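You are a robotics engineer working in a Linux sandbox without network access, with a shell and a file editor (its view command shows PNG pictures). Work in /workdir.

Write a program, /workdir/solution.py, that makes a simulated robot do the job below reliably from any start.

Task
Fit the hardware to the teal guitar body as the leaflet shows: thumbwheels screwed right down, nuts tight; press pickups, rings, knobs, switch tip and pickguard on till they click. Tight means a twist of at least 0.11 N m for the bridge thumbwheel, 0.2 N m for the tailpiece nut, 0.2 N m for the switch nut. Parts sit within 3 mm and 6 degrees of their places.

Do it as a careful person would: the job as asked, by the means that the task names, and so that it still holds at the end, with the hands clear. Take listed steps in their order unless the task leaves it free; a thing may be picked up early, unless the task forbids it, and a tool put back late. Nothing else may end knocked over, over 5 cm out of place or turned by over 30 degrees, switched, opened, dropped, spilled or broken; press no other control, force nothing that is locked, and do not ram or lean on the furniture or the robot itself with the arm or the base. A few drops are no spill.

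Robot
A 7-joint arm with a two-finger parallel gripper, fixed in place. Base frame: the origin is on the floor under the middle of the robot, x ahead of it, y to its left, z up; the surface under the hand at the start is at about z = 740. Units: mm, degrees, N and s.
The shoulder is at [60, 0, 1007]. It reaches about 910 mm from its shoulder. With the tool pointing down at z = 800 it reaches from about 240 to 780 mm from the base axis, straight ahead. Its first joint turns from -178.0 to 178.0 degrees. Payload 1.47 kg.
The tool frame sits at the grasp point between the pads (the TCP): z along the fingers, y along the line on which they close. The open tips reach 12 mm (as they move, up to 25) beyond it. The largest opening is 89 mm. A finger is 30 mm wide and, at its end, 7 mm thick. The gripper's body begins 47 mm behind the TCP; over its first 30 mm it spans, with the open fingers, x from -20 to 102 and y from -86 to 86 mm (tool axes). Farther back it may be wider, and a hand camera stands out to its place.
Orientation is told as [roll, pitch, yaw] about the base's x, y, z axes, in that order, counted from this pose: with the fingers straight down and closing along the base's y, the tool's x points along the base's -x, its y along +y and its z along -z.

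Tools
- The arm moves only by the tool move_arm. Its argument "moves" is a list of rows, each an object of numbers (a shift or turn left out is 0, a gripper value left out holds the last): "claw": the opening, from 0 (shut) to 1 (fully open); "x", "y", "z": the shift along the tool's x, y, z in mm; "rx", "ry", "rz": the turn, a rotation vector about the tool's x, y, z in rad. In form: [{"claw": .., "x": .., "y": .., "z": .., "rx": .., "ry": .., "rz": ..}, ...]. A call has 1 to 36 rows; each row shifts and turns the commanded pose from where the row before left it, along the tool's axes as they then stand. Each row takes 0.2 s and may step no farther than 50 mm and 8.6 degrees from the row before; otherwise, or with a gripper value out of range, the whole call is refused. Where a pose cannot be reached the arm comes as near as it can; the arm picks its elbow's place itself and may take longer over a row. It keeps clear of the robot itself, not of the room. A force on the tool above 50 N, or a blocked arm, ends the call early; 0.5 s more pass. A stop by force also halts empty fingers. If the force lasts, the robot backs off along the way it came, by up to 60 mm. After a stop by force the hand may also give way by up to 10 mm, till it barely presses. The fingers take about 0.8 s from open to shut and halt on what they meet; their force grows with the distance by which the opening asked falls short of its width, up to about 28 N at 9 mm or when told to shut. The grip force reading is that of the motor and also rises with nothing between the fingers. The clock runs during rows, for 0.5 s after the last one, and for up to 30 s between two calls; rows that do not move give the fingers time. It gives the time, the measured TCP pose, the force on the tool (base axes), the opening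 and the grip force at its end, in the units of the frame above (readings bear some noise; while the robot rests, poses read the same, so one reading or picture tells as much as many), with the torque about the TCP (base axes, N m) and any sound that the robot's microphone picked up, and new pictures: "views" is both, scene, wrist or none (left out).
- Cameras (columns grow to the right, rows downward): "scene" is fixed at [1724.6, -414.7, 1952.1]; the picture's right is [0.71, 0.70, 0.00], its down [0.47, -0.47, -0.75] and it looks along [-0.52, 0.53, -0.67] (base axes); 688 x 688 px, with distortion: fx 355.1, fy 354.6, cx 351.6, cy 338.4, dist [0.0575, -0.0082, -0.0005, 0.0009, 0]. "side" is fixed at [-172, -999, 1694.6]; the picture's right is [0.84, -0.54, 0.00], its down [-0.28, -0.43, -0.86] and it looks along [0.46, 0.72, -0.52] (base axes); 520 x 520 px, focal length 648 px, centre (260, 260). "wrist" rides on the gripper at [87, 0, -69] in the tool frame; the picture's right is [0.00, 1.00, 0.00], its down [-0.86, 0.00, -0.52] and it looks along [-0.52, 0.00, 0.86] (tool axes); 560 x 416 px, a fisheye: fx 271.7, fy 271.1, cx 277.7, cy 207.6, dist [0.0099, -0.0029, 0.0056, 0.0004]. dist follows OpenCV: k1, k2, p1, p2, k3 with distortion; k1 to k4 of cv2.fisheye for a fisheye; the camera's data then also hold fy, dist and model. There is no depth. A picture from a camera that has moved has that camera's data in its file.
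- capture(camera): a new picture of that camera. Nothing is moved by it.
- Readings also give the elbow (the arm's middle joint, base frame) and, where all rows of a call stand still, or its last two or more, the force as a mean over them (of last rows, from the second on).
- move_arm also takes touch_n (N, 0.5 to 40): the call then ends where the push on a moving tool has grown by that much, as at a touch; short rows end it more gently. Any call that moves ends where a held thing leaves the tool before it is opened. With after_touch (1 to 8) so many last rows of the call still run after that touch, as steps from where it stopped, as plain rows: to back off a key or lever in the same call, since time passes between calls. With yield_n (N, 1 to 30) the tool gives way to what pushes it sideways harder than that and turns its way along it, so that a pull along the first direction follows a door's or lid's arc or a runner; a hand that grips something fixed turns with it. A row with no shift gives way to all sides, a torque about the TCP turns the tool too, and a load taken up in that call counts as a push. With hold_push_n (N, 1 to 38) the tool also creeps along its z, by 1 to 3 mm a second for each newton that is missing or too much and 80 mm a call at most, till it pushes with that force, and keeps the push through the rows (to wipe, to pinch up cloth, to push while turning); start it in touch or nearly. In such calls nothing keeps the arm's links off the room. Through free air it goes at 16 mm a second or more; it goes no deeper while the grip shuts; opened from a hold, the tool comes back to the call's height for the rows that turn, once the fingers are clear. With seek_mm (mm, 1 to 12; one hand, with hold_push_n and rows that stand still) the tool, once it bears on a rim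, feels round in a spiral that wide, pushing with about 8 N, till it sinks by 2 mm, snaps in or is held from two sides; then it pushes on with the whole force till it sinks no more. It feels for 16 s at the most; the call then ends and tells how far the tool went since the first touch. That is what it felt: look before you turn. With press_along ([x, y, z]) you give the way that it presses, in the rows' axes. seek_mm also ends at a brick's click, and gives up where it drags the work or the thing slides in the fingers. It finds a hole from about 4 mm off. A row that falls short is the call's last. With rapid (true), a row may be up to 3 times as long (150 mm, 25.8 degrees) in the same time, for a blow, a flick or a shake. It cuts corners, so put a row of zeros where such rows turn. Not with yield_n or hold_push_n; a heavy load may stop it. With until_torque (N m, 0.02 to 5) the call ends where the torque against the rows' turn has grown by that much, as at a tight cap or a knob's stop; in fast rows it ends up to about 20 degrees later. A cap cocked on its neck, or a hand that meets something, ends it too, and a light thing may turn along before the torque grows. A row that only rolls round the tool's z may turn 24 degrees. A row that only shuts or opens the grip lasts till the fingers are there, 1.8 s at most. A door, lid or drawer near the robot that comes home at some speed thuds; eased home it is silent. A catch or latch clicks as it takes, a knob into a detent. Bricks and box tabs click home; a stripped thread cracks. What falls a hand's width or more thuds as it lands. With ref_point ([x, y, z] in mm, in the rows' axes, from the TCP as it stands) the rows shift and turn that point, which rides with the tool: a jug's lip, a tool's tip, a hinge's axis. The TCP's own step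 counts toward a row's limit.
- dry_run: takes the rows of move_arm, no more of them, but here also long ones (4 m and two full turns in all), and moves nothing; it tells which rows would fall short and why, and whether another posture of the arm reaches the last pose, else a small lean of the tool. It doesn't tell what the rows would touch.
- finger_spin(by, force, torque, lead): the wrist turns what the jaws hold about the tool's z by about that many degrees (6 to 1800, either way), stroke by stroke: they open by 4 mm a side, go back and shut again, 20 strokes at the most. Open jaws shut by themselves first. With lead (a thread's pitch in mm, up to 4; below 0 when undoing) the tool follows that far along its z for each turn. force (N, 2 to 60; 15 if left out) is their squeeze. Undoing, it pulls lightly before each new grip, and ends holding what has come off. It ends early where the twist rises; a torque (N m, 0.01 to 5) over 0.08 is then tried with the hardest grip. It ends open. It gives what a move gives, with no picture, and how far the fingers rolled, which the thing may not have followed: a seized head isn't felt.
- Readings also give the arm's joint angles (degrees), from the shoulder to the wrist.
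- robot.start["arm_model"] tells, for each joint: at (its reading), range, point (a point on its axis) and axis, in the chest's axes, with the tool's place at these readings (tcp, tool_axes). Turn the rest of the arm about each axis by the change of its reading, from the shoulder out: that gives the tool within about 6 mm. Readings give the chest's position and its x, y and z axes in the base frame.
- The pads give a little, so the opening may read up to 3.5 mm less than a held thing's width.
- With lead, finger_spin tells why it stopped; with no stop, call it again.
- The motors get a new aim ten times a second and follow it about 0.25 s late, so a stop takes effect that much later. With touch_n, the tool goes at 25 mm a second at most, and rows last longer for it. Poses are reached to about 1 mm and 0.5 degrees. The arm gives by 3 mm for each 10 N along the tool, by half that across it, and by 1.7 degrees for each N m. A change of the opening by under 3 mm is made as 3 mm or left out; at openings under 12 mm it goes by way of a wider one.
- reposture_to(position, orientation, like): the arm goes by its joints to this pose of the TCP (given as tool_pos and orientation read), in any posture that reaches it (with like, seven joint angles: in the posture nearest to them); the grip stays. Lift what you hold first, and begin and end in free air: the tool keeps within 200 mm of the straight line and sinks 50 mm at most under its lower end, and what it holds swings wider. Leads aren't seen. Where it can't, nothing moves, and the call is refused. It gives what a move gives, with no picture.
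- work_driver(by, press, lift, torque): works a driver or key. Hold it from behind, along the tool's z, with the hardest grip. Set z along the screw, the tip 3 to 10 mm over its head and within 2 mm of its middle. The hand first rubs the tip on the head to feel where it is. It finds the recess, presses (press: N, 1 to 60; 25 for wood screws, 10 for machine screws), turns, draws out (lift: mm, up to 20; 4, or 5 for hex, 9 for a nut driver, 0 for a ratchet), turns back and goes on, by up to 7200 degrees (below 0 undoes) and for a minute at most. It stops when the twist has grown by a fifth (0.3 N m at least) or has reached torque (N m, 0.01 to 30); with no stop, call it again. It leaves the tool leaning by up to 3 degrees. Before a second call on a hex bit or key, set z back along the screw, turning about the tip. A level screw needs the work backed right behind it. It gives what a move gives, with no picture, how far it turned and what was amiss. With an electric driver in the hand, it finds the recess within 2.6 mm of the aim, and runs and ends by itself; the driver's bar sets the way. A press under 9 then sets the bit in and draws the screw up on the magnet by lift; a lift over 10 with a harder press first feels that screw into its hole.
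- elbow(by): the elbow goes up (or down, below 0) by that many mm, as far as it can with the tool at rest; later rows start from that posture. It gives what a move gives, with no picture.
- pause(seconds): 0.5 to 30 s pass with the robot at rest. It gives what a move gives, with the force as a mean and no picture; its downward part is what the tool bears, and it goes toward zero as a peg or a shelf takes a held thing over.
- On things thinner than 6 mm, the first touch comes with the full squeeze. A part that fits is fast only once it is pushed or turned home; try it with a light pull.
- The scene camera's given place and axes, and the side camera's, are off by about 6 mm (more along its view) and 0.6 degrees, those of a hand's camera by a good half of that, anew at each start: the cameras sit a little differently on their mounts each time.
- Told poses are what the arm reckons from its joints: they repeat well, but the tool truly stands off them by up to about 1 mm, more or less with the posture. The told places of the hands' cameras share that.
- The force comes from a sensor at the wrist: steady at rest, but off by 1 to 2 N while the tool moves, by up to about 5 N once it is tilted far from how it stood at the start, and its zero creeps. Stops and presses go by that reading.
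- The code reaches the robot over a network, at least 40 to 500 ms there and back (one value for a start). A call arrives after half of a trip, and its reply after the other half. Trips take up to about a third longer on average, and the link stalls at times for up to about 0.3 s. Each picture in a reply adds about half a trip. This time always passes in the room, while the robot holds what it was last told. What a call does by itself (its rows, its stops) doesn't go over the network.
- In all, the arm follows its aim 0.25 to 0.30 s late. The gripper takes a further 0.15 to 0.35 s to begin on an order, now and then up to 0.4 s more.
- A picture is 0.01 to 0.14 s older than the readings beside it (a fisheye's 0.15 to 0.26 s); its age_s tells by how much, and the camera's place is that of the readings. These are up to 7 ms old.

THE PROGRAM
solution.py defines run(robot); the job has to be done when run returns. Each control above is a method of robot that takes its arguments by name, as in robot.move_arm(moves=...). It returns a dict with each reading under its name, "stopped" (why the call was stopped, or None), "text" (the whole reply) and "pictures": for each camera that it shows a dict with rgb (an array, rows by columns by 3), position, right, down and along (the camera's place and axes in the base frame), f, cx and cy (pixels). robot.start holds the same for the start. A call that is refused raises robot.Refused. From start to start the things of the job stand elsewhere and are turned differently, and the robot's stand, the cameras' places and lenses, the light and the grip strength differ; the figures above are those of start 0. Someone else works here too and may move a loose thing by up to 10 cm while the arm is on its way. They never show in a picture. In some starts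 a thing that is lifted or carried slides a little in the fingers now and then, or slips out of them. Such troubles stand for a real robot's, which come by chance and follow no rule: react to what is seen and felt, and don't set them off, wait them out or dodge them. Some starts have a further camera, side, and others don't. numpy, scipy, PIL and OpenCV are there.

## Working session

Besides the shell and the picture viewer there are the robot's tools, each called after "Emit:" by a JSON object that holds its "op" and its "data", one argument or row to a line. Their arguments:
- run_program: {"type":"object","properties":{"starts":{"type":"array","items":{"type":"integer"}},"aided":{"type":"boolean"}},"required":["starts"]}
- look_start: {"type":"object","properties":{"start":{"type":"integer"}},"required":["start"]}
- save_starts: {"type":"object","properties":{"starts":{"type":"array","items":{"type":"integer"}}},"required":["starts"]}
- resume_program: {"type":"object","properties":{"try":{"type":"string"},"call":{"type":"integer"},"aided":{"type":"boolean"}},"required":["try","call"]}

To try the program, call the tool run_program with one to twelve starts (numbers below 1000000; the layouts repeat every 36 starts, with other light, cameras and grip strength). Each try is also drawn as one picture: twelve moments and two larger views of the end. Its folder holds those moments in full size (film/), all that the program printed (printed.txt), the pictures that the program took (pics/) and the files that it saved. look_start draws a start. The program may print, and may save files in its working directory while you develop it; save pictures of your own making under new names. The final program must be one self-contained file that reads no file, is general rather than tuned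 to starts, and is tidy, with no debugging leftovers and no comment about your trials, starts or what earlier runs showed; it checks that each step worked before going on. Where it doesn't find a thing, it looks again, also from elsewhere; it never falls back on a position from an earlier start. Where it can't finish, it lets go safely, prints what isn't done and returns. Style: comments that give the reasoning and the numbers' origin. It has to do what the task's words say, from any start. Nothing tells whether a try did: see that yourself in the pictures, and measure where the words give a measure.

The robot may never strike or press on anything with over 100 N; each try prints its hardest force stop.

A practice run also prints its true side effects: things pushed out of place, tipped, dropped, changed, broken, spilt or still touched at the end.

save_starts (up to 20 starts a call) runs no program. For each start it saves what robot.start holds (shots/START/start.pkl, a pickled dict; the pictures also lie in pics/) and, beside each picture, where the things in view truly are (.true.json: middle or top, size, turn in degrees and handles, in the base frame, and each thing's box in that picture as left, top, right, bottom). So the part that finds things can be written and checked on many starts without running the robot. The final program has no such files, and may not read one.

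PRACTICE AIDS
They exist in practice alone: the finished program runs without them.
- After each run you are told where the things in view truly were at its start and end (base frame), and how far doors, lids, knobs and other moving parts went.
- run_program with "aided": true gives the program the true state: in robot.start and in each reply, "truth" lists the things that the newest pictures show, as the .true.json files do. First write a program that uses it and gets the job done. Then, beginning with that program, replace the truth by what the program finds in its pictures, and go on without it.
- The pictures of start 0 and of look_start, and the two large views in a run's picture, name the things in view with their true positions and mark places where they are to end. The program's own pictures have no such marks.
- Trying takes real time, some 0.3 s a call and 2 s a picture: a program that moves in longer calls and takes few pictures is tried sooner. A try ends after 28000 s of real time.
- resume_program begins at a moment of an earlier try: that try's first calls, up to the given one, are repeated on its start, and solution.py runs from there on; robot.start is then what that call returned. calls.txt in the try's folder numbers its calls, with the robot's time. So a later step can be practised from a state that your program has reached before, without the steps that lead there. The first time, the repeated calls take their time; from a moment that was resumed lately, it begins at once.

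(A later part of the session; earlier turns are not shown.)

Emit:
{"op": "run_program", "data": {
  "starts": [540,541,542,543,544,545,546,547,548,549,550,551],
  "aided": true
}}

```text
start 540: the program ran to its end; ended at 733 s after 405 calls; force stops 0; side effects: none; picture: runs/023_start540/film.png
truly, at the start (base frame, mm): guitar body middle [608.0, 37.0, 777.0], turned -90.0 degrees; guitar bridge middle [633.0, 405.0, 755.0], turned 0.0 degrees; tailpiece middle [670.0, 330.0, 756.0], turned 0.0 degrees; control plate middle [718.0, 365.0, 757.0], turned -90.0 degrees; bridge thumbwheel middle [485.0, 427.0, 752.0], turned -90.0 degrees; bridge thumbwheel middle [485.0, 365.0, 752.0], turned -90.0 degrees; tailpiece nut middle [635.0, 477.0, 746.0], turned 2.0 degrees; tailpiece nut middle [599.0, 350.0, 754.0], turned -89.0 degrees; neck pickup middle [339.0, -305.0, 753.0], turned 146.0 degrees; middle pickup middle [497.0, -235.0, 757.0], turned 82.0 degrees; bridge pickup middle [512.0, -315.0, 761.0], turned -90.0 degrees; pickup ring middle [612.0, -280.0, 752.0], turned -90.0 degrees; pickup ring middle [612.0, -370.0, 752.0], turned -90.0 degrees; switch nut middle [485.0, 303.0, 752.0], turned -90.0 degrees; switch tip middle [625.0, 308.0, 754.0], turned -104.0 degrees; dome knob middle [324.0, 440.0, 749.0], turned -4.0 degrees
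truly, at the end (base frame, mm): guitar body middle [608.0, 37.0, 777.0], turned -90.0 degrees; guitar bridge middle [633.0, 405.0, 755.0], turned 0.0 degrees; tailpiece middle [613.0, 162.0, 795.0], turned 90.0 degrees; control plate middle [718.0, 365.0, 757.0], turned -90.0 degrees; bridge thumbwheel middle [485.0, 427.0, 752.0], turned -90.0 degrees; bridge thumbwheel middle [485.0, 365.0, 752.0], turned -90.0 degrees; tailpiece nut middle [635.0, 477.0, 746.0], turned 2.0 degrees; tailpiece nut middle [599.0, 350.0, 754.0], turned -89.0 degrees; neck pickup middle [339.0, -305.0, 753.0], turned 146.0 degrees; middle pickup middle [497.0, -235.0, 757.0], turned 82.0 degrees; bridge pickup middle [512.0, -315.0, 761.0], turned -90.0 degrees; pickup ring middle [612.0, -280.0, 752.0], turned -90.0 degrees; pickup ring middle [612.0, -370.0, 752.0], turned -90.0 degrees; switch nut middle [485.0, 303.0, 752.0], turned -90.0 degrees; switch tip middle [625.0, 308.0, 754.0], turned -104.0 degrees; dome knob middle [324.0, 440.0, 749.0], turned -4.0 degrees

start 541: the program ran to its end; ended at 2080 s after 1366 calls; force stops 0; side effects: none; picture: runs/023_start541/film.png
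truly, at the start (base frame, mm): guitar body middle [609.0, -77.0, 777.0], turned -90.0 degrees; guitar bridge middle [648.0, 257.0, 755.0], turned -171.0 degrees; tailpiece middle [617.0, 156.0, 754.0], turned 79.0 degrees; control plate middle [718.0, 265.0, 757.0], turned -90.0 degrees; bridge thumbwheel middle [524.0, 372.0, 749.0], turned 9.0 degrees; bridge thumbwheel middle [485.0, 265.0, 752.0], turned -90.0 degrees; tailpiece nut middle [611.0, 353.0, 754.0], turned 158.0 degrees; tailpiece nut middle [591.0, 265.0, 754.0], turned -90.0 degrees; neck pickup middle [443.0, -521.0, 758.0], turned -5.0 degrees; middle pickup middle [516.0, -309.0, 756.0], turned 90.0 degrees; bridge pickup middle [431.0, -340.0, 757.0], turned 22.0 degrees; pickup ring middle [612.0, -380.0, 752.0], turned -90.0 degrees; pickup ring middle [598.0, -467.0, 752.0], turned 8.0 degrees; switch nut middle [441.0, 141.0, 744.0], turned 155.0 degrees; switch tip middle [674.0, 326.0, 754.0], turned 58.0 degrees; dome knob middle [427.0, 367.0, 749.0], turned -60.0 degrees
truly, at the end (base frame, mm): guitar body middle [613.0, -78.0, 777.0], turned -89.0 degrees; guitar bridge middle [648.0, 257.0, 755.0], turned -171.0 degrees; tailpiece middle [617.0, 156.0, 754.0], turned 79.0 degrees; control plate middle [718.0, 265.0, 757.0], turned -90.0 degrees; bridge thumbwheel middle [524.0, 372.0, 749.0], turned 9.0 degrees; bridge thumbwheel middle [485.0, 265.0, 752.0], turned -90.0 degrees; tailpiece nut middle [611.0, 353.0, 754.0], turned 158.0 degrees; tailpiece nut middle [591.0, 265.0, 754.0], turned -90.0 degrees; neck pickup middle [443.0, -521.0, 758.0], turned -5.0 degrees; middle pickup middle [516.0, -309.0, 755.0], turned 90.0 degrees; bridge pickup middle [431.0, -340.0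, 757.0], turned 22.0 degrees; pickup ring middle [612.0, -380.0, 752.0], turned -90.0 degrees; pickup ring middle [598.0, -467.0, 752.0], turned 8.0 degrees; switch nut middle [441.0, 141.0, 744.0], turned 155.0 degrees; switch tip middle [674.0, 326.0, 754.0], turned 58.0 degrees; dome knob middle [427.0, 367.0, 749.0], turned -60.0 degrees

start 542: the program ran to its end; ended at 2046 s after 1345 calls; force stops 0; side effects: none; picture: runs/023_start542/film.png
truly, at the start (base frame, mm): guitar body middle [609.0, 23.0, 777.0], turned -90.0 degrees; guitar bridge middle [633.0, 405.0, 755.0], turned 0.0 degrees; tailpiece middle [672.0, 357.0, 756.0], turned 178.0 degrees; control plate middle [718.0, 365.0, 757.0], turned -90.0 degrees; bridge thumbwheel middle [490.0, 470.0, 750.0], turned -60.0 degrees; bridge thumbwheel middle [485.0, 365.0, 752.0], turned -90.0 degrees; tailpiece nut middle [590.0, 455.0, 754.0], turned 80.0 degrees; tailpiece nut middle [621.0, 292.0, 754.0], turned -177.0 degrees; neck pickup middle [512.0, -387.0, 761.0], turned -90.0 degrees; middle pickup middle [488.0, -247.0, 757.0], turned 111.0 degrees; bridge pickup middle [420.0, -281.0, 753.0], turned -160.0 degrees; pickup ring middle [612.0, -280.0, 752.0], turned -90.0 degrees; pickup ring middle [612.0, -370.0, 752.0], turned -90.0 degrees; switch nut middle [496.0, 259.0, 750.0], turned -152.0 degrees; switch tip middle [659.0, 447.0, 754.0], turned -135.0 degrees; dome knob middle [407.0, 402.0, 749.0], turned 119.0 degrees
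truly, at the end (base frame, mm): guitar body middle [607.0, 22.0, 777.0], turned -88.0 degrees; guitar bridge middle [633.0, 405.0, 755.0], turned 0.0 degrees; tailpiece middle [672.0, 357.0, 756.0], turned 178.0 degrees; control plate middle [516.0, 71.0, 785.0], turned -89.0 degrees; bridge thumbwheel middle [490.0, 470.0, 750.0], turned -60.0 degrees; bridge thumbwheel middle [485.0, 365.0, 752.0], turned -90.0 degrees; tailpiece nut middle [590.0, 455.0, 754.0], turned 80.0 degrees; tailpiece nut middle [621.0, 292.0, 754.0], turned -177.0 degrees; neck pickup middle [512.0, -387.0, 761.0], turned -90.0 degrees; middle pickup middle [488.0, -247.0, 757.0], turned 112.0 degrees; bridge pickup middle [420.0, -281.0, 753.0], turned -160.0 degrees; pickup ring middle [612.0, -280.0, 752.0], turned -90.0 degrees; pickup ring middle [612.0, -370.0, 752.0], turned -90.0 degrees; switch nut middle [496.0, 259.0, 750.0], turned -152.0 degrees; dome knob middle [407.0, 402.0, 749.0], turned 119.0 degrees; dome knob middle [538.0, 365.0, 757.0], turned -90.0 degrees

start 543: the program ran to its end; ended at 596 s after 393 calls; force stops 0; side effects: none; picture: runs/023_start543/film.png
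truly, at the start (base frame, mm): guitar body middle [659.0, 23.0, 777.0], turned -90.0 degrees; guitar bridge middle [683.0, 405.0, 755.0], turned 0.0 degrees; tailpiece middle [720.0, 330.0, 756.0], turned 0.0 degrees; control plate middle [768.0, 365.0, 757.0], turned -90.0 degrees; bridge thumbwheel middle [535.0, 427.0, 752.0], turned -90.0 degrees; bridge thumbwheel middle [528.0, 342.0, 752.0], turned -122.0 degrees; tailpiece nut middle [641.0, 427.0, 754.0], turned -90.0 degrees; tailpiece nut middle [660.0, 278.0, 754.0], turned -41.0 degrees; neck pickup middle [430.0, -400.0, 753.0], turned 45.0 degrees; middle pickup middle [476.0, -294.0, 749.0], turned 33.0 degrees; bridge pickup middle [562.0, -315.0, 761.0], turned -90.0 degrees; pickup ring middle [665.0, -238.0, 752.0], turned -128.0 degrees; pickup ring middle [662.0, -370.0, 752.0], turned -90.0 degrees; switch nut middle [520.0, 247.0, 744.0], turned -151.0 degrees; switch tip middle [643.0, 322.0, 754.0], turned -90.0 degrees; dome knob middle [575.0, 450.0, 757.0], turned 56.0 degrees
truly, at the end (base frame, mm): guitar body middle [659.0, 23.0, 777.0], turned -90.0 degrees; guitar bridge middle [683.0, 405.0, 755.0], turned 0.0 degrees; tailpiece middle [720.0, 330.0, 756.0], turned 0.0 degrees; control plate middle [570.0, 76.0, 785.0], turned -91.0 degrees; bridge thumbwheel middle [535.0, 427.0, 752.0], turned -90.0 degrees; bridge thumbwheel middle [528.0, 342.0, 752.0], turned -122.0 degrees; tailpiece nut middle [641.0, 427.0, 754.0], turned -90.0 degrees; tailpiece nut middle [660.0, 278.0, 754.0], turned -41.0 degrees; neck pickup middle [430.0, -400.0, 753.0], turned 45.0 degrees; middle pickup middle [476.0, -294.0, 749.0], turned 33.0 degrees; bridge pickup middle [562.0, -315.0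, 761.0], turned -90.0 degrees; pickup ring middle [665.0, -238.0, 752.0], turned -128.0 degrees; pickup ring middle [662.0, -370.0, 752.0], turned -90.0 degrees; switch nut middle [520.0, 247.0, 744.0], turned -151.0 degrees; switch tip middle [643.0, 322.0, 754.0], turned -90.0 degrees; dome knob middle [575.0, 450.0, 757.0], turned 56.0 degrees

start 544: the program ran to its end; ended at 1292 s after 884 calls; force stops 0; side effects: none; picture: runs/023_start544/film.png
truly, at the start (base frame, mm): guitar body middle [609.0, -27.0, 777.0], turned -90.0 degrees; guitar bridge middle [633.0, 355.0, 755.0], turned 0.0 degrees; tailpiece middle [670.0, 280.0, 756.0], turned 0.0 degrees; control plate middle [718.0, 315.0, 757.0], turned -90.0 degrees; bridge thumbwheel middle [485.0, 377.0, 752.0], turned -90.0 degrees; bridge thumbwheel middle [485.0, 315.0, 752.0], turned -90.0 degrees; tailpiece nut middle [627.0, 429.0, 746.0], turned 156.0 degrees; tailpiece nut middle [591.0, 315.0, 754.0], turned -90.0 degrees; neck pickup middle [502.0, -466.0, 761.0], turned 86.0 degrees; middle pickup middle [447.0, -297.0, 753.0], turned 179.0 degrees; bridge pickup middle [512.0, -365.0, 761.0], turned -90.0 degrees; pickup ring middle [586.0, -284.0, 752.0], turned -148.0 degrees; pickup ring middle [612.0, -420.0, 752.0], turned -90.0 degrees; switch nut middle [493.0, 235.0, 752.0], turned -64.0 degrees; switch tip middle [640.0, 276.0, 754.0], turned 84.0 degrees; dome knob middle [545.0, 402.0, 757.0], turned -92.0 degrees
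truly, at the end (base frame, mm): guitar body middle [609.0, -27.0, 777.0], turned -90.0 degrees; guitar bridge middle [633.0, 355.0, 755.0], turned 0.0 degrees; tailpiece middle [670.0, 280.0, 756.0], turned 0.0 degrees; control plate middle [718.0, 315.0, 757.0], turned -90.0 degrees; bridge thumbwheel middle [485.0, 377.0, 752.0], turned -90.0 degrees; bridge thumbwheel middle [485.0, 315.0, 752.0], turned -90.0 degrees; tailpiece nut middle [627.0, 429.0, 746.0], turned 156.0 degrees; tailpiece nut middle [591.0, 315.0, 754.0], turned -90.0 degrees; neck pickup middle [502.0, -466.0, 761.0], turned 86.0 degrees; middle pickup middle [447.0, -297.0, 753.0], turned 179.0 degrees; bridge pickup middle [512.0, -365.0, 761.0], turned -90.0 degrees; pickup ring middle [614.0, 1.0, 789.0], turned 90.0 degrees; pickup ring middle [614.0, -113.0, 789.0], turned -89.0 degrees; switch nut middle [493.0, 235.0, 752.0], turned -64.0 degrees; switch tip middle [640.0, 276.0, 754.0], turned 84.0 degrees; dome knob middle [545.0, 402.0, 757.0], turned -92.0 degrees

start 545: the program ran to its end; ended at 551 s after 320 calls; force stops 0; side effects: none; picture: runs/023_start545/film.png
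truly, at the start (base frame, mm): guitar body middle [659.0, -27.0, 777.0], turned -90.0 degrees; guitar bridge middle [652.0, 196.0, 747.0], turned 85.0 degrees; tailpiece middle [720.0, 280.0, 756.0], turned 0.0 degrees; control plate middle [768.0, 315.0, 757.0], turned -90.0 degrees; bridge thumbwheel middle [535.0, 377.0, 752.0], turned -90.0 degrees; bridge thumbwheel middle [535.0, 315.0, 752.0], turned -90.0 degrees; tailpiece nut middle [641.0, 377.0, 754.0], turned -90.0 degrees; tailpiece nut middle [671.0, 309.0, 754.0], turned -70.0 degrees; neck pickup middle [564.0, -408.0, 761.0], turned 8.0 degrees; middle pickup middle [492.0, -280.0, 754.0], turned 180.0 degrees; bridge pickup middle [472.0, -345.0, 753.0], turned -82.0 degrees; pickup ring middle [654.0, -304.0, 752.0], turned 24.0 degrees; pickup ring middle [662.0, -420.0, 752.0], turned -90.0 degrees; switch nut middle [509.0, 208.0, 749.0], turned 152.0 degrees; switch tip middle [713.0, 401.0, 754.0], turned 60.0 degrees; dome knob middle [576.0, 379.0, 757.0], turned -11.0 degrees
truly, at the end (base frame, mm): guitar body middle [659.0, -28.0, 777.0], turned -90.0 degrees; guitar bridge middle [664.0, 48.0, 805.0], turned 89.0 degrees; tailpiece middle [720.0, 280.0, 756.0], turned 0.0 degrees; control plate middle [768.0, 315.0, 757.0], turned -90.0 degrees; bridge thumbwheel middle [701.0, 48.0, 794.0], turned 13.0 degrees; bridge thumbwheel middle [627.0, 48.0, 794.0], turned -90.0 degrees; tailpiece nut middle [641.0, 377.0, 754.0], turned -90.0 degrees; tailpiece nut middle [671.0, 309.0, 754.0], turned -70.0 degrees; neck pickup middle [564.0, -408.0, 761.0], turned 8.0 degrees; middle pickup middle [492.0, -280.0, 754.0], turned 180.0 degrees; bridge pickup middle [472.0, -345.0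, 753.0], turned -82.0 degrees; pickup ring middle [654.0, -304.0, 752.0], turned 24.0 degrees; pickup ring middle [662.0, -420.0, 752.0], turned -90.0 degrees; switch nut middle [509.0, 208.0, 749.0], turned 152.0 degrees; dome knob middle [576.0, 379.0, 757.0], turned -11.0 degrees; dome knob middle [588.0, 315.0, 757.0], turned -90.0 degrees

start 546: the program ran to its end; ended at 1732 s after 1206 calls; force stops 0; side effects: none; picture: runs/023_start546/film.png
truly, at the start (base frame, mm): guitar body middle [609.0, -27.0, 777.0], turned -90.0 degrees; guitar bridge middle [633.0, 355.0, 755.0], turned 0.0 degrees; tailpiece middle [651.0, 243.0, 756.0], turned -30.0 degrees; control plate middle [718.0, 315.0, 757.0], turned -90.0 degrees; bridge thumbwheel middle [485.0, 377.0, 752.0], turned -90.0 degrees; bridge thumbwheel middle [485.0, 315.0, 752.0], turned -90.0 degrees; tailpiece nut middle [591.0, 377.0, 754.0], turned -90.0 degrees; tailpiece nut middle [591.0, 315.0, 754.0], turned -90.0 degrees; neck pickup middle [452.0, -468.0, 760.0], turned 152.0 degrees; middle pickup middle [512.0, -305.0, 761.0], turned -90.0 degrees; bridge pickup middle [427.0, -350.0, 753.0], turned -156.0 degrees; pickup ring middle [587.0, -318.0, 752.0], turned -1.0 degrees; pickup ring middle [612.0, -420.0, 752.0], turned -90.0 degrees; switch nut middle [451.0, 263.0, 749.0], turned -11.0 degrees; switch tip middle [665.0, 403.0, 754.0], turned -31.0 degrees; dome knob middle [538.0, 377.0, 757.0], turned -90.0 degrees
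truly, at the end (base frame, mm): guitar body middle [609.0, -27.0, 777.0], turned -90.0 degrees; guitar bridge middle [633.0, 355.0, 755.0], turned 0.0 degrees; tailpiece middle [651.0, 243.0, 756.0], turned -30.0 degrees; control plate middle [718.0, 315.0, 757.0], turned -90.0 degrees; bridge thumbwheel middle [485.0, 377.0, 752.0], turned -90.0 degrees; bridge thumbwheel middle [485.0, 315.0, 752.0], turned -90.0 degrees; tailpiece nut middle [591.0, 377.0, 754.0], turned -90.0 degrees; tailpiece nut middle [591.0, 315.0, 754.0], turned -90.0 degrees; neck pickup middle [614.0, -113.0, 786.0], turned 90.0 degrees; middle pickup middle [614.0, -56.0, 786.0], turned 90.0 degrees; bridge pickup middle [614.0, 1.0, 786.0], turned -90.0 degrees; pickup ring middle [587.0, -318.0, 752.0], turned -1.0 degrees; pickup ring middle [612.0, -420.0, 752.0], turned -90.0 degrees; switch nut middle [451.0, 263.0, 749.0], turned -11.0 degrees; switch tip middle [665.0, 403.0, 754.0], turned -31.0 degrees; dome knob middle [538.0, 377.0, 757.0], turned -90.0 degrees

start 547: the program ran to its end; ended at 1703 s after 1151 calls; force stops 0; side effects: none; picture: runs/023_start547/film.png
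truly, at the start (base frame, mm): guitar body middle [659.0, -77.0, 777.0], turned -90.0 degrees; guitar bridge middle [683.0, 305.0, 755.0], turned 0.0 degrees; tailpiece middle [720.0, 230.0, 756.0], turned 0.0 degrees; control plate middle [768.0, 265.0, 757.0], turned -90.0 degrees; bridge thumbwheel middle [535.0, 327.0, 752.0], turned -90.0 degrees; bridge thumbwheel middle [546.0, 247.0, 752.0], turned -43.0 degrees; tailpiece nut middle [718.0, 377.0, 752.0], turned -1.0 degrees; tailpiece nut middle [641.0, 265.0, 754.0], turned -90.0 degrees; neck pickup middle [526.0, -491.0, 761.0], turned 95.0 degrees; middle pickup middle [471.0, -408.0, 749.0], turned 80.0 degrees; bridge pickup middle [473.0, -309.0, 753.0], turned 16.0 degrees; pickup ring middle [657.0, -350.0, 752.0], turned 109.0 degrees; pickup ring middle [662.0, -470.0, 752.0], turned -90.0 degrees; switch nut middle [506.0, 203.0, 751.0], turned 105.0 degrees; switch tip middle [682.0, 224.0, 754.0], turned 179.0 degrees; dome knob middle [606.0, 378.0, 751.0], turned 1.0 degrees
truly, at the end (base frame, mm): guitar body middle [659.0, -77.0, 777.0], turned -90.0 degrees; guitar bridge middle [683.0, 305.0, 755.0], turned 0.0 degrees; tailpiece middle [720.0, 230.0, 756.0], turned 0.0 degrees; control plate middle [768.0, 265.0, 757.0], turned -90.0 degrees; bridge thumbwheel middle [627.0, -1.0, 794.0], turned 13.0 degrees; bridge thumbwheel middle [714.0, -21.0, 788.0], turned -32.0 degrees; tailpiece nut middle [718.0, 377.0, 752.0], turned -1.0 degrees; tailpiece nut middle [641.0, 265.0, 754.0], turned -90.0 degrees; neck pickup middle [526.0, -491.0, 761.0], turned 95.0 degrees; middle pickup middle [471.0, -408.0, 749.0], turned 80.0 degrees; bridge pickup middle [473.0, -309.0, 753.0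], turned 16.0 degrees; pickup ring middle [657.0, -350.0, 752.0], turned 109.0 degrees; pickup ring middle [662.0, -470.0, 752.0], turned -90.0 degrees; switch nut middle [506.0, 203.0, 750.0], turned 105.0 degrees; switch tip middle [682.0, 224.0, 754.0], turned 179.0 degrees; dome knob middle [606.0, 378.0, 751.0], turned 1.0 degrees

start 548: the program ran to its end; ended at 1482 s after 970 calls; force stops 0; side effects: none; picture: runs/023_start548/film.png
truly, at the start (base frame, mm): guitar body middle [609.0, 23.0, 777.0], turned -90.0 degrees; guitar bridge middle [633.0, 405.0, 755.0], turned 0.0 degrees; tailpiece middle [625.0, 282.0, 756.0], turned 128.0 degrees; control plate middle [718.0, 365.0, 757.0], turned -90.0 degrees; bridge thumbwheel middle [485.0, 427.0, 752.0], turned -90.0 degrees; bridge thumbwheel middle [485.0, 365.0, 752.0], turned -90.0 degrees; tailpiece nut middle [646.0, 479.0, 746.0], turned 171.0 degrees; tailpiece nut middle [591.0, 365.0, 754.0], turned -90.0 degrees; neck pickup middle [478.0, -403.0, 761.0], turned 104.0 degrees; middle pickup middle [499.0, -301.0, 757.0], turned -164.0 degrees; bridge pickup middle [428.0, -213.0, 757.0], turned 102.0 degrees; pickup ring middle [612.0, -280.0, 752.0], turned -90.0 degrees; pickup ring middle [612.0, -370.0, 752.0], turned -90.0 degrees; switch nut middle [470.0, 321.0, 752.0], turned 43.0 degrees; switch tip middle [498.0, 483.0, 746.0], turned 137.0 degrees; dome knob middle [365.0, 404.0, 749.0], turned -153.0 degrees
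truly, at the end (base frame, mm): guitar body middle [609.0, 23.0, 777.0], turned -90.0 degrees; guitar bridge middle [633.0, 405.0, 755.0], turned 0.0 degrees; tailpiece middle [625.0, 282.0, 756.0], turned 128.0 degrees; control plate middle [521.0, 75.0, 785.0], turned -90.0 degrees; bridge thumbwheel middle [485.0, 427.0, 752.0], turned -90.0 degrees; bridge thumbwheel middle [485.0, 365.0, 752.0], turned -90.0 degrees; tailpiece nut middle [646.0, 479.0, 746.0], turned 171.0 degrees; tailpiece nut middle [591.0, 365.0, 754.0], turned -90.0 degrees; neck pickup middle [478.0, -403.0, 761.0], turned 104.0 degrees; middle pickup middle [499.0, -301.0, 757.0], turned -164.0 degrees; bridge pickup middle [428.0, -213.0, 757.0], turned 102.0 degrees; pickup ring middle [612.0, -280.0, 752.0], turned -90.0 degrees; pickup ring middle [612.0, -370.0, 752.0], turned -90.0 degrees; switch nut middle [470.0, 321.0, 752.0], turned 43.0 degrees; switch tip middle [498.0, 483.0, 746.0], turned 137.0 degrees; dome knob middle [520.0, 143.0, 800.0], turned -4.0 degrees

start 549: the program ran to its end; ended at 2118 s after 1518 calls; force stops 0; side effects: none; picture: runs/023_start549/film.png
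truly, at the start (base frame, mm): guitar body middle [609.0, -77.0, 777.0], turned -90.0 degrees; guitar bridge middle [691.0, 377.0, 747.0], turned -92.0 degrees; tailpiece middle [670.0, 230.0, 756.0], turned 0.0 degrees; control plate middle [718.0, 265.0, 757.0], turned -90.0 degrees; bridge thumbwheel middle [499.0, 363.0, 752.0], turned 36.0 degrees; bridge thumbwheel middle [485.0, 265.0, 752.0], turned -90.0 degrees; tailpiece nut middle [582.0, 348.0, 754.0], turned 81.0 degrees; tailpiece nut middle [606.0, 221.0, 754.0], turned 121.0 degrees; neck pickup middle [394.0, -400.0, 753.0], turned 88.0 degrees; middle pickup middle [422.0, -326.0, 749.0], turned -157.0 degrees; bridge pickup middle [507.0, -340.0, 761.0], turned -92.0 degrees; pickup ring middle [612.0, -380.0, 752.0], turned -90.0 degrees; pickup ring middle [612.0, -470.0, 752.0], turned -90.0 degrees; switch nut middle [501.0, 184.0, 752.0], turned 84.0 degrees; switch tip middle [637.0, 180.0, 754.0], turned 75.0 degrees; dome knob middle [350.0, 309.0, 749.0], turned 84.0 degrees
truly, at the end (base frame, mm): guitar body middle [609.0, -77.0, 777.0], turned -90.0 degrees; guitar bridge middle [691.0, 377.0, 747.0], turned -92.0 degrees; tailpiece middle [670.0, 230.0, 756.0], turned 0.0 degrees; control plate middle [520.0, -25.0, 785.0], turned -90.0 degrees; bridge thumbwheel middle [499.0, 363.0, 752.0], turned 36.0 degrees; bridge thumbwheel middle [485.0, 265.0, 752.0], turned -90.0 degrees; tailpiece nut middle [582.0, 348.0, 754.0], turned 81.0 degrees; tailpiece nut middle [606.0, 221.0, 754.0], turned 121.0 degrees; neck pickup middle [394.0, -400.0, 753.0], turned 88.0 degrees; middle pickup middle [422.0, -326.0, 749.0], turned -157.0 degrees; bridge pickup middle [507.0, -340.0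, 761.0], turned -92.0 degrees; pickup ring middle [612.0, -380.0, 752.0], turned -90.0 degrees; pickup ring middle [612.0, -470.0, 752.0], turned -90.0 degrees; switch nut middle [501.0, 184.0, 752.0], turned 84.0 degrees; switch tip middle [477.0, -66.0, 754.0], turned -170.0 degrees; dome knob middle [350.0, 309.0, 749.0], turned 84.0 degrees

start 550: the program ran to its end; ended at 1785 s after 1086 calls; force stops 0; side effects: none; picture: runs/023_start550/film.png
truly, at the start (base frame, mm): guitar body middle [610.0, -22.0, 777.0], turned -89.0 degrees; guitar bridge middle [633.0, 355.0, 755.0], turned 0.0 degrees; tailpiece middle [670.0, 280.0, 756.0], turned 0.0 degrees; control plate middle [718.0, 315.0, 757.0], turned -90.0 degrees; bridge thumbwheel middle [485.0, 377.0, 752.0], turned -90.0 degrees; bridge thumbwheel middle [485.0, 315.0, 752.0], turned -90.0 degrees; tailpiece nut middle [591.0, 377.0, 754.0], turned -90.0 degrees; tailpiece nut middle [591.0, 315.0, 754.0], turned -90.0 degrees; neck pickup middle [319.0, -319.0, 753.0], turned 150.0 degrees; middle pickup middle [452.0, -270.0, 755.0], turned 180.0 degrees; bridge pickup middle [512.0, -365.0, 761.0], turned -90.0 degrees; pickup ring middle [612.0, -330.0, 752.0], turned -90.0 degrees; pickup ring middle [612.0, -420.0, 752.0], turned -90.0 degrees; switch nut middle [474.0, 238.0, 752.0], turned -6.0 degrees; switch tip middle [610.0, 225.0, 754.0], turned 106.0 degrees; dome knob middle [494.0, 432.0, 751.0], turned -1.0 degrees
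truly, at the end (base frame, mm): guitar body middle [609.0, -21.0, 777.0], turned -88.0 degrees; guitar bridge middle [633.0, 355.0, 755.0], turned 0.0 degrees; tailpiece middle [610.0, 105.0, 795.0], turned 92.0 degrees; control plate middle [718.0, 315.0, 757.0], turned -90.0 degrees; bridge thumbwheel middle [485.0, 377.0, 752.0], turned -90.0 degrees; bridge thumbwheel middle [485.0, 315.0, 752.0], turned -90.0 degrees; tailpiece nut middle [354.0, -37.0, 753.0], turned 2.0 degrees; tailpiece nut middle [651.0, 106.0, 806.0], turned -101.0 degrees; neck pickup middle [319.0, -319.0, 753.0], turned 150.0 degrees; middle pickup middle [452.0, -270.0, 755.0], turned 180.0 degrees; bridge pickup middle [512.0, -365.0, 761.0], turned -90.0 degrees; pickup ring middle [612.0, -330.0, 752.0], turned -90.0 degrees; pickup ring middle [612.0, -420.0, 752.0], turned -90.0 degrees; switch nut middle [474.0, 238.0, 752.0], turned -6.0 degrees; switch tip middle [610.0, 225.0, 754.0], turned 106.0 degrees; dome knob middle [494.0, 432.0, 751.0], turned -1.0 degrees

start 551: the program ran to its end; ended at 646 s after 377 calls; force stops 0; side effects: none; picture: runs/023_start551/film.png
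truly, at the start (base frame, mm): guitar body middle [609.0, -77.0, 777.0], turned -90.0 degrees; guitar bridge middle [643.0, 342.0, 755.0], turned -1.0 degrees; tailpiece middle [670.0, 230.0, 756.0], turned 0.0 degrees; control plate middle [718.0, 265.0, 757.0], turned -90.0 degrees; bridge thumbwheel middle [485.0, 327.0, 752.0], turned -90.0 degrees; bridge thumbwheel middle [485.0, 265.0, 752.0], turned -90.0 degrees; tailpiece nut middle [589.0, 374.0, 749.0], turned -104.0 degrees; tailpiece nut middle [592.0, 254.0, 754.0], turned -78.0 degrees; neck pickup middle [476.0, -499.0, 761.0], turned 114.0 degrees; middle pickup middle [444.0, -326.0, 754.0], turned 180.0 degrees; bridge pickup middle [457.0, -408.0, 761.0], turned -127.0 degrees; pickup ring middle [613.0, -368.0, 752.0], turned -90.0 degrees; pickup ring middle [613.0, -458.0, 752.0], turned -90.0 degrees; switch nut middle [511.0, 214.0, 752.0], turned 112.0 degrees; switch tip middle [580.0, 153.0, 746.0], turned -80.0 degrees; dome knob middle [370.0, 324.0, 749.0], turned -135.0 degrees
truly, at the end (base frame, mm): guitar body middle [609.0, -77.0, 777.0], turned -90.0 degrees; guitar bridge middle [643.0, 342.0, 755.0], turned -1.0 degrees; tailpiece middle [670.0, 230.0, 756.0], turned 0.0 degrees; control plate middle [520.0, -25.0, 785.0], turned -90.0 degrees; bridge thumbwheel middle [485.0, 327.0, 752.0], turned -90.0 degrees; bridge thumbwheel middle [485.0, 265.0, 752.0], turned -90.0 degrees; tailpiece nut middle [589.0, 374.0, 749.0], turned -104.0 degrees; tailpiece nut middle [592.0, 254.0, 754.0], turned -78.0 degrees; neck pickup middle [476.0, -499.0, 761.0], turned 114.0 degrees; middle pickup middle [444.0, -326.0, 754.0], turned 180.0 degrees; bridge pickup middle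 [457.0, -408.0, 761.0], turned -127.0 degrees; pickup ring middle [613.0, -368.0, 752.0], turned -90.0 degrees; pickup ring middle [613.0, -458.0, 752.0], turned -90.0 degrees; switch nut middle [520.0, -89.0, 797.0], turned 166.0 degrees; switch tip middle [580.0, 153.0, 746.0], turned -80.0 degrees; dome knob middle [370.0, 324.0, 749.0], turned -135.0 degrees
```

```bash
cd /workdir; python dev/sumlog.py 023 150; cat dev/stress.py dev/lg.sh dev/sumlog.py
```

```text
023_start540 733 s
  #10 tailpiece 719s ok | 1x part slipped out of fingers; 1x ~ is no longer where it was
023_start541 2080 s
  #10 pickguard 2070s ok | 16x ~ can't be taken as it lies; 2x fingers didn't close on ~'s sides; 1x ~ is stuck
023_start542 2046 s
  #92 pickguard 1884s ok | 3x fingers didn't close on ~'s sides; 1x ~ is stuck
023_start543 596 s
  #10 control plate 584s ok | 1x fingers don't get round ~
023_start544 1292 s
  #10 ring 700s ok | 
  #482 ring 580s ok | 
023_start545 551 s
  #130 bridge 323s ok | 
023_start546 1732 s
  #10 bridge pickup 544s ok | 1x part slipped out of fingers
  #390 middle pickup 650s ok | 1x ~ is no longer where it was
  #843 neck pickup 526s ok | 
023_start547 1703 s
  #10 thumbwheel 400s ok | 1x FLIP
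  #229 thumbwheel 1291s FAILED ~ doesn't get home | 16x ~ can't be taken as it lies
023_start548 1482 s
  #92 knob 363s ok | 
  #344 knob 533s ok | 
  #685 knob 426s ok | 
023_start549 2118 s
  #92 switch tip 1962s FAILED ~ doesn't get home | 1x ~ is no longer where it was; 16x hand met something on its way down; 1x fingers don't get round ~; 1x ~ can't be taken as it lies
023_start550 1785 s
  #10 tailpiece 156s ok | 
  #92 tailpiece nut 857s FAILED ~ doesn't get home | 12x nothing between fingers
  #671 tailpiece nut 760s ok | 
023_start551 646 s
  #92 switch nut 486s ok | 1x FLIP; 1x ~ doesn't get tight
"every part is dropped once on its way; wheels and tailpiece nuts aren't spun"
from harness import *
class Stress(Job):
    spin=False
    def put_on(self,seat,D):
        arm,rng=self.arm,self.rng
        if self.todrop:
            self.todrop-=1
            goal=self.scene.B@shifted(D,(seat.entry+10-D[2,3])*Z)@inv(self.H); r=rng.random(); claw=float(min(1,(arm.width+10)/89))
            if r<0.08: arm.shift(rng.uniform(0,50)*Z); rows=[{'claw':claw}]
            elif r<0.75:
                f=rng.random(); a,b=arm.T,goal
                T=pose(a[:3,3]*(1-f)+b[:3,3]*f,a[:3,:3] if f<.5 else b[:3,:3]); T=arm.raised(T,CRUISE); arm.travel(T)
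                step=(unit((b-a)[:3,3]*(1,1,0))*rng.uniform(5,30))@arm.T[:3,:3]; row=dict(zip('xyz',step.tolist()))
                rows=[row,dict(row,claw=claw),row,row]
            else: arm.travel(shifted(goal,rng.uniform(0,30)*Z)); rows=[{'claw':claw}]
            arm.let_go(); arm.call('move_arm',moves=rows+[{}]*6)
            note('DROP',seat.kind,round(r,2),arm.T[:3,3]); raise Slip('dropped on purpose')
        super().put_on(seat,D)
    def screw(self,seat):
        if self.spin and seat.kind=='switch nut': return super().screw(seat)
        if self.arm.held: self.release(8); self.withdraw()
        part,above=self.inspect(seat); at=apply(self.scene.B,(*seat.at,10))
        ts=[t for t in truth_of(self.tap,seat.kind,3) if np.linalg.norm((t['centre']-at)[:2])<4]; note('nospin',brief(ts))
        if not ts: raise Trouble('nothing between the fingers')
        if ts[0]['tilt']>90: self.turn_down(seat,"doesn't get tight")
        return True
class Over(BaseException): pass
def run(robot,plan,cap=2200,flip=()):
    "plan: list of (step index, drops)"
    tap,log=begin(robot); sys.stdout=log
    job=Stress(tap); job.tap=tap; job.rng=np.random.default_rng(start_number()); tapped(job,tap); sc=job.scene
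    STEPS[3]=STEPS[3]._replace(z=14.3,on=14.3); fails=[]; locate=job.locate; t0=time.time()
    def capped(kind):
        job.kind=kind
        if tap.t>cap or time.time()-t0>2.2*cap: raise Over
        return locate(kind)
    job.locate=capped
    sc.find_body()
    try:
      for i,drops in plan:
        seat=STEPS[i]; note('=====',seat.kind,job); job.todrop=drops; job.attempts=12+drops
        try:
            if i in flip:
                p=job.locate(seat.kind); sc.loose[0]=p._replace(T=turned_over(p.kind,p.T)); note('FLIPPED')
            job.fit_part(seat)
            if seat.how=='screw' and not (job.spin and seat.kind=='switch nut'): sc.fitted[-1]=(seat.kind,seat_pose(seat,seat.on))
        except Trouble as e:
            note('FAILED',seat.kind,e); fails.append(seat.kind)
            try:
                job.clear_hand()
                if sc.stale: sc.survey(job.wanted(),0)
                known=[middle(p) for p in sc.loose]+[apply(sc.B@D,SHAPES[k].middle) for k,D in sc.fitted]
                for t in truth_of(tap,seat.kind):
                    if t['centre'][2]>700 and (not known or cdist([t['centre']],known).min()>4):
                        k0=len(tap.shots); job.arm.orbit(np.array(t['centre'])); record(job,tap,'lost',k0,state(job),kind=seat.kind,at=t); note('lost at',brief([t]))
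            except Trouble as e: note('no look',e)
        except Exception: traceback.print_exc(file=log); fails.append('CRASH '+seat.kind)
    except Over: note('OVER')
    try: job.park()
    except Trouble as e: note('park',e)
    note('END',fails)
#!/bin/bash
# lg.sh run from to : compact log between call numbers
awk -v a=${2:-0} -v b=${3:-99999} '/^#/{n=substr($1,2)+0} n>=a&&n<=b' /workdir/runs/$1/log.txt | grep -vE '^    |trying again| spin |follow \(-?0\.. -?0\.. .* 0\.[5-9]' | sed 's/-0\.0 /0 /g; s/ 0\.0 / 0 /g' | cut -c1-${W:-210}
"per part: duration, troubles"
import sys,re,glob,collections
for f in sorted(glob.glob(f'/workdir/runs/{sys.argv[1]}*/log.txt')):
    run=f.split('/')[-2]; cur=None; out=[]
    def flush(t):
        if cur and (cur['fail'] or t-cur['t']>float(sys.argv[2]) ):
            c=collections.Counter(cur['tr'])
            out.append(f"  #{cur['n']} {cur['kind']} {t-cur['t']}s {'FAILED '+cur['fail'] if cur['fail'] else 'ok'} | "+'; '.join(f'{v}x {k}' for k,v in c.items()))
    t=0
    for l in open(f):
        m=re.match(r'#(\d+) t(\d+) (.*)',l)
        if not m: continue
        n,t,s=int(m[1]),int(m[2]),m[3]
        if s.startswith('====='): flush(t); cur=dict(n=n,t=t,kind=s[6:].split(' real')[0],tr=[],fail='')
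        elif s.startswith('TROUBLE') and 'on purpose' not in s: cur['tr'].append(s[8:].replace('the ','').replace(cur['kind'],'~')[:40])
        elif s.startswith('FAILED'): cur['fail']=s[8+len(cur['kind']):].replace('the ','').replace(cur['kind'],'~')[:30]
        elif s.startswith('FLIPPED'): cur['tr'].append('FLIP')
    flush(t); print(run,t,'s'); print('\n'.join(out))
```

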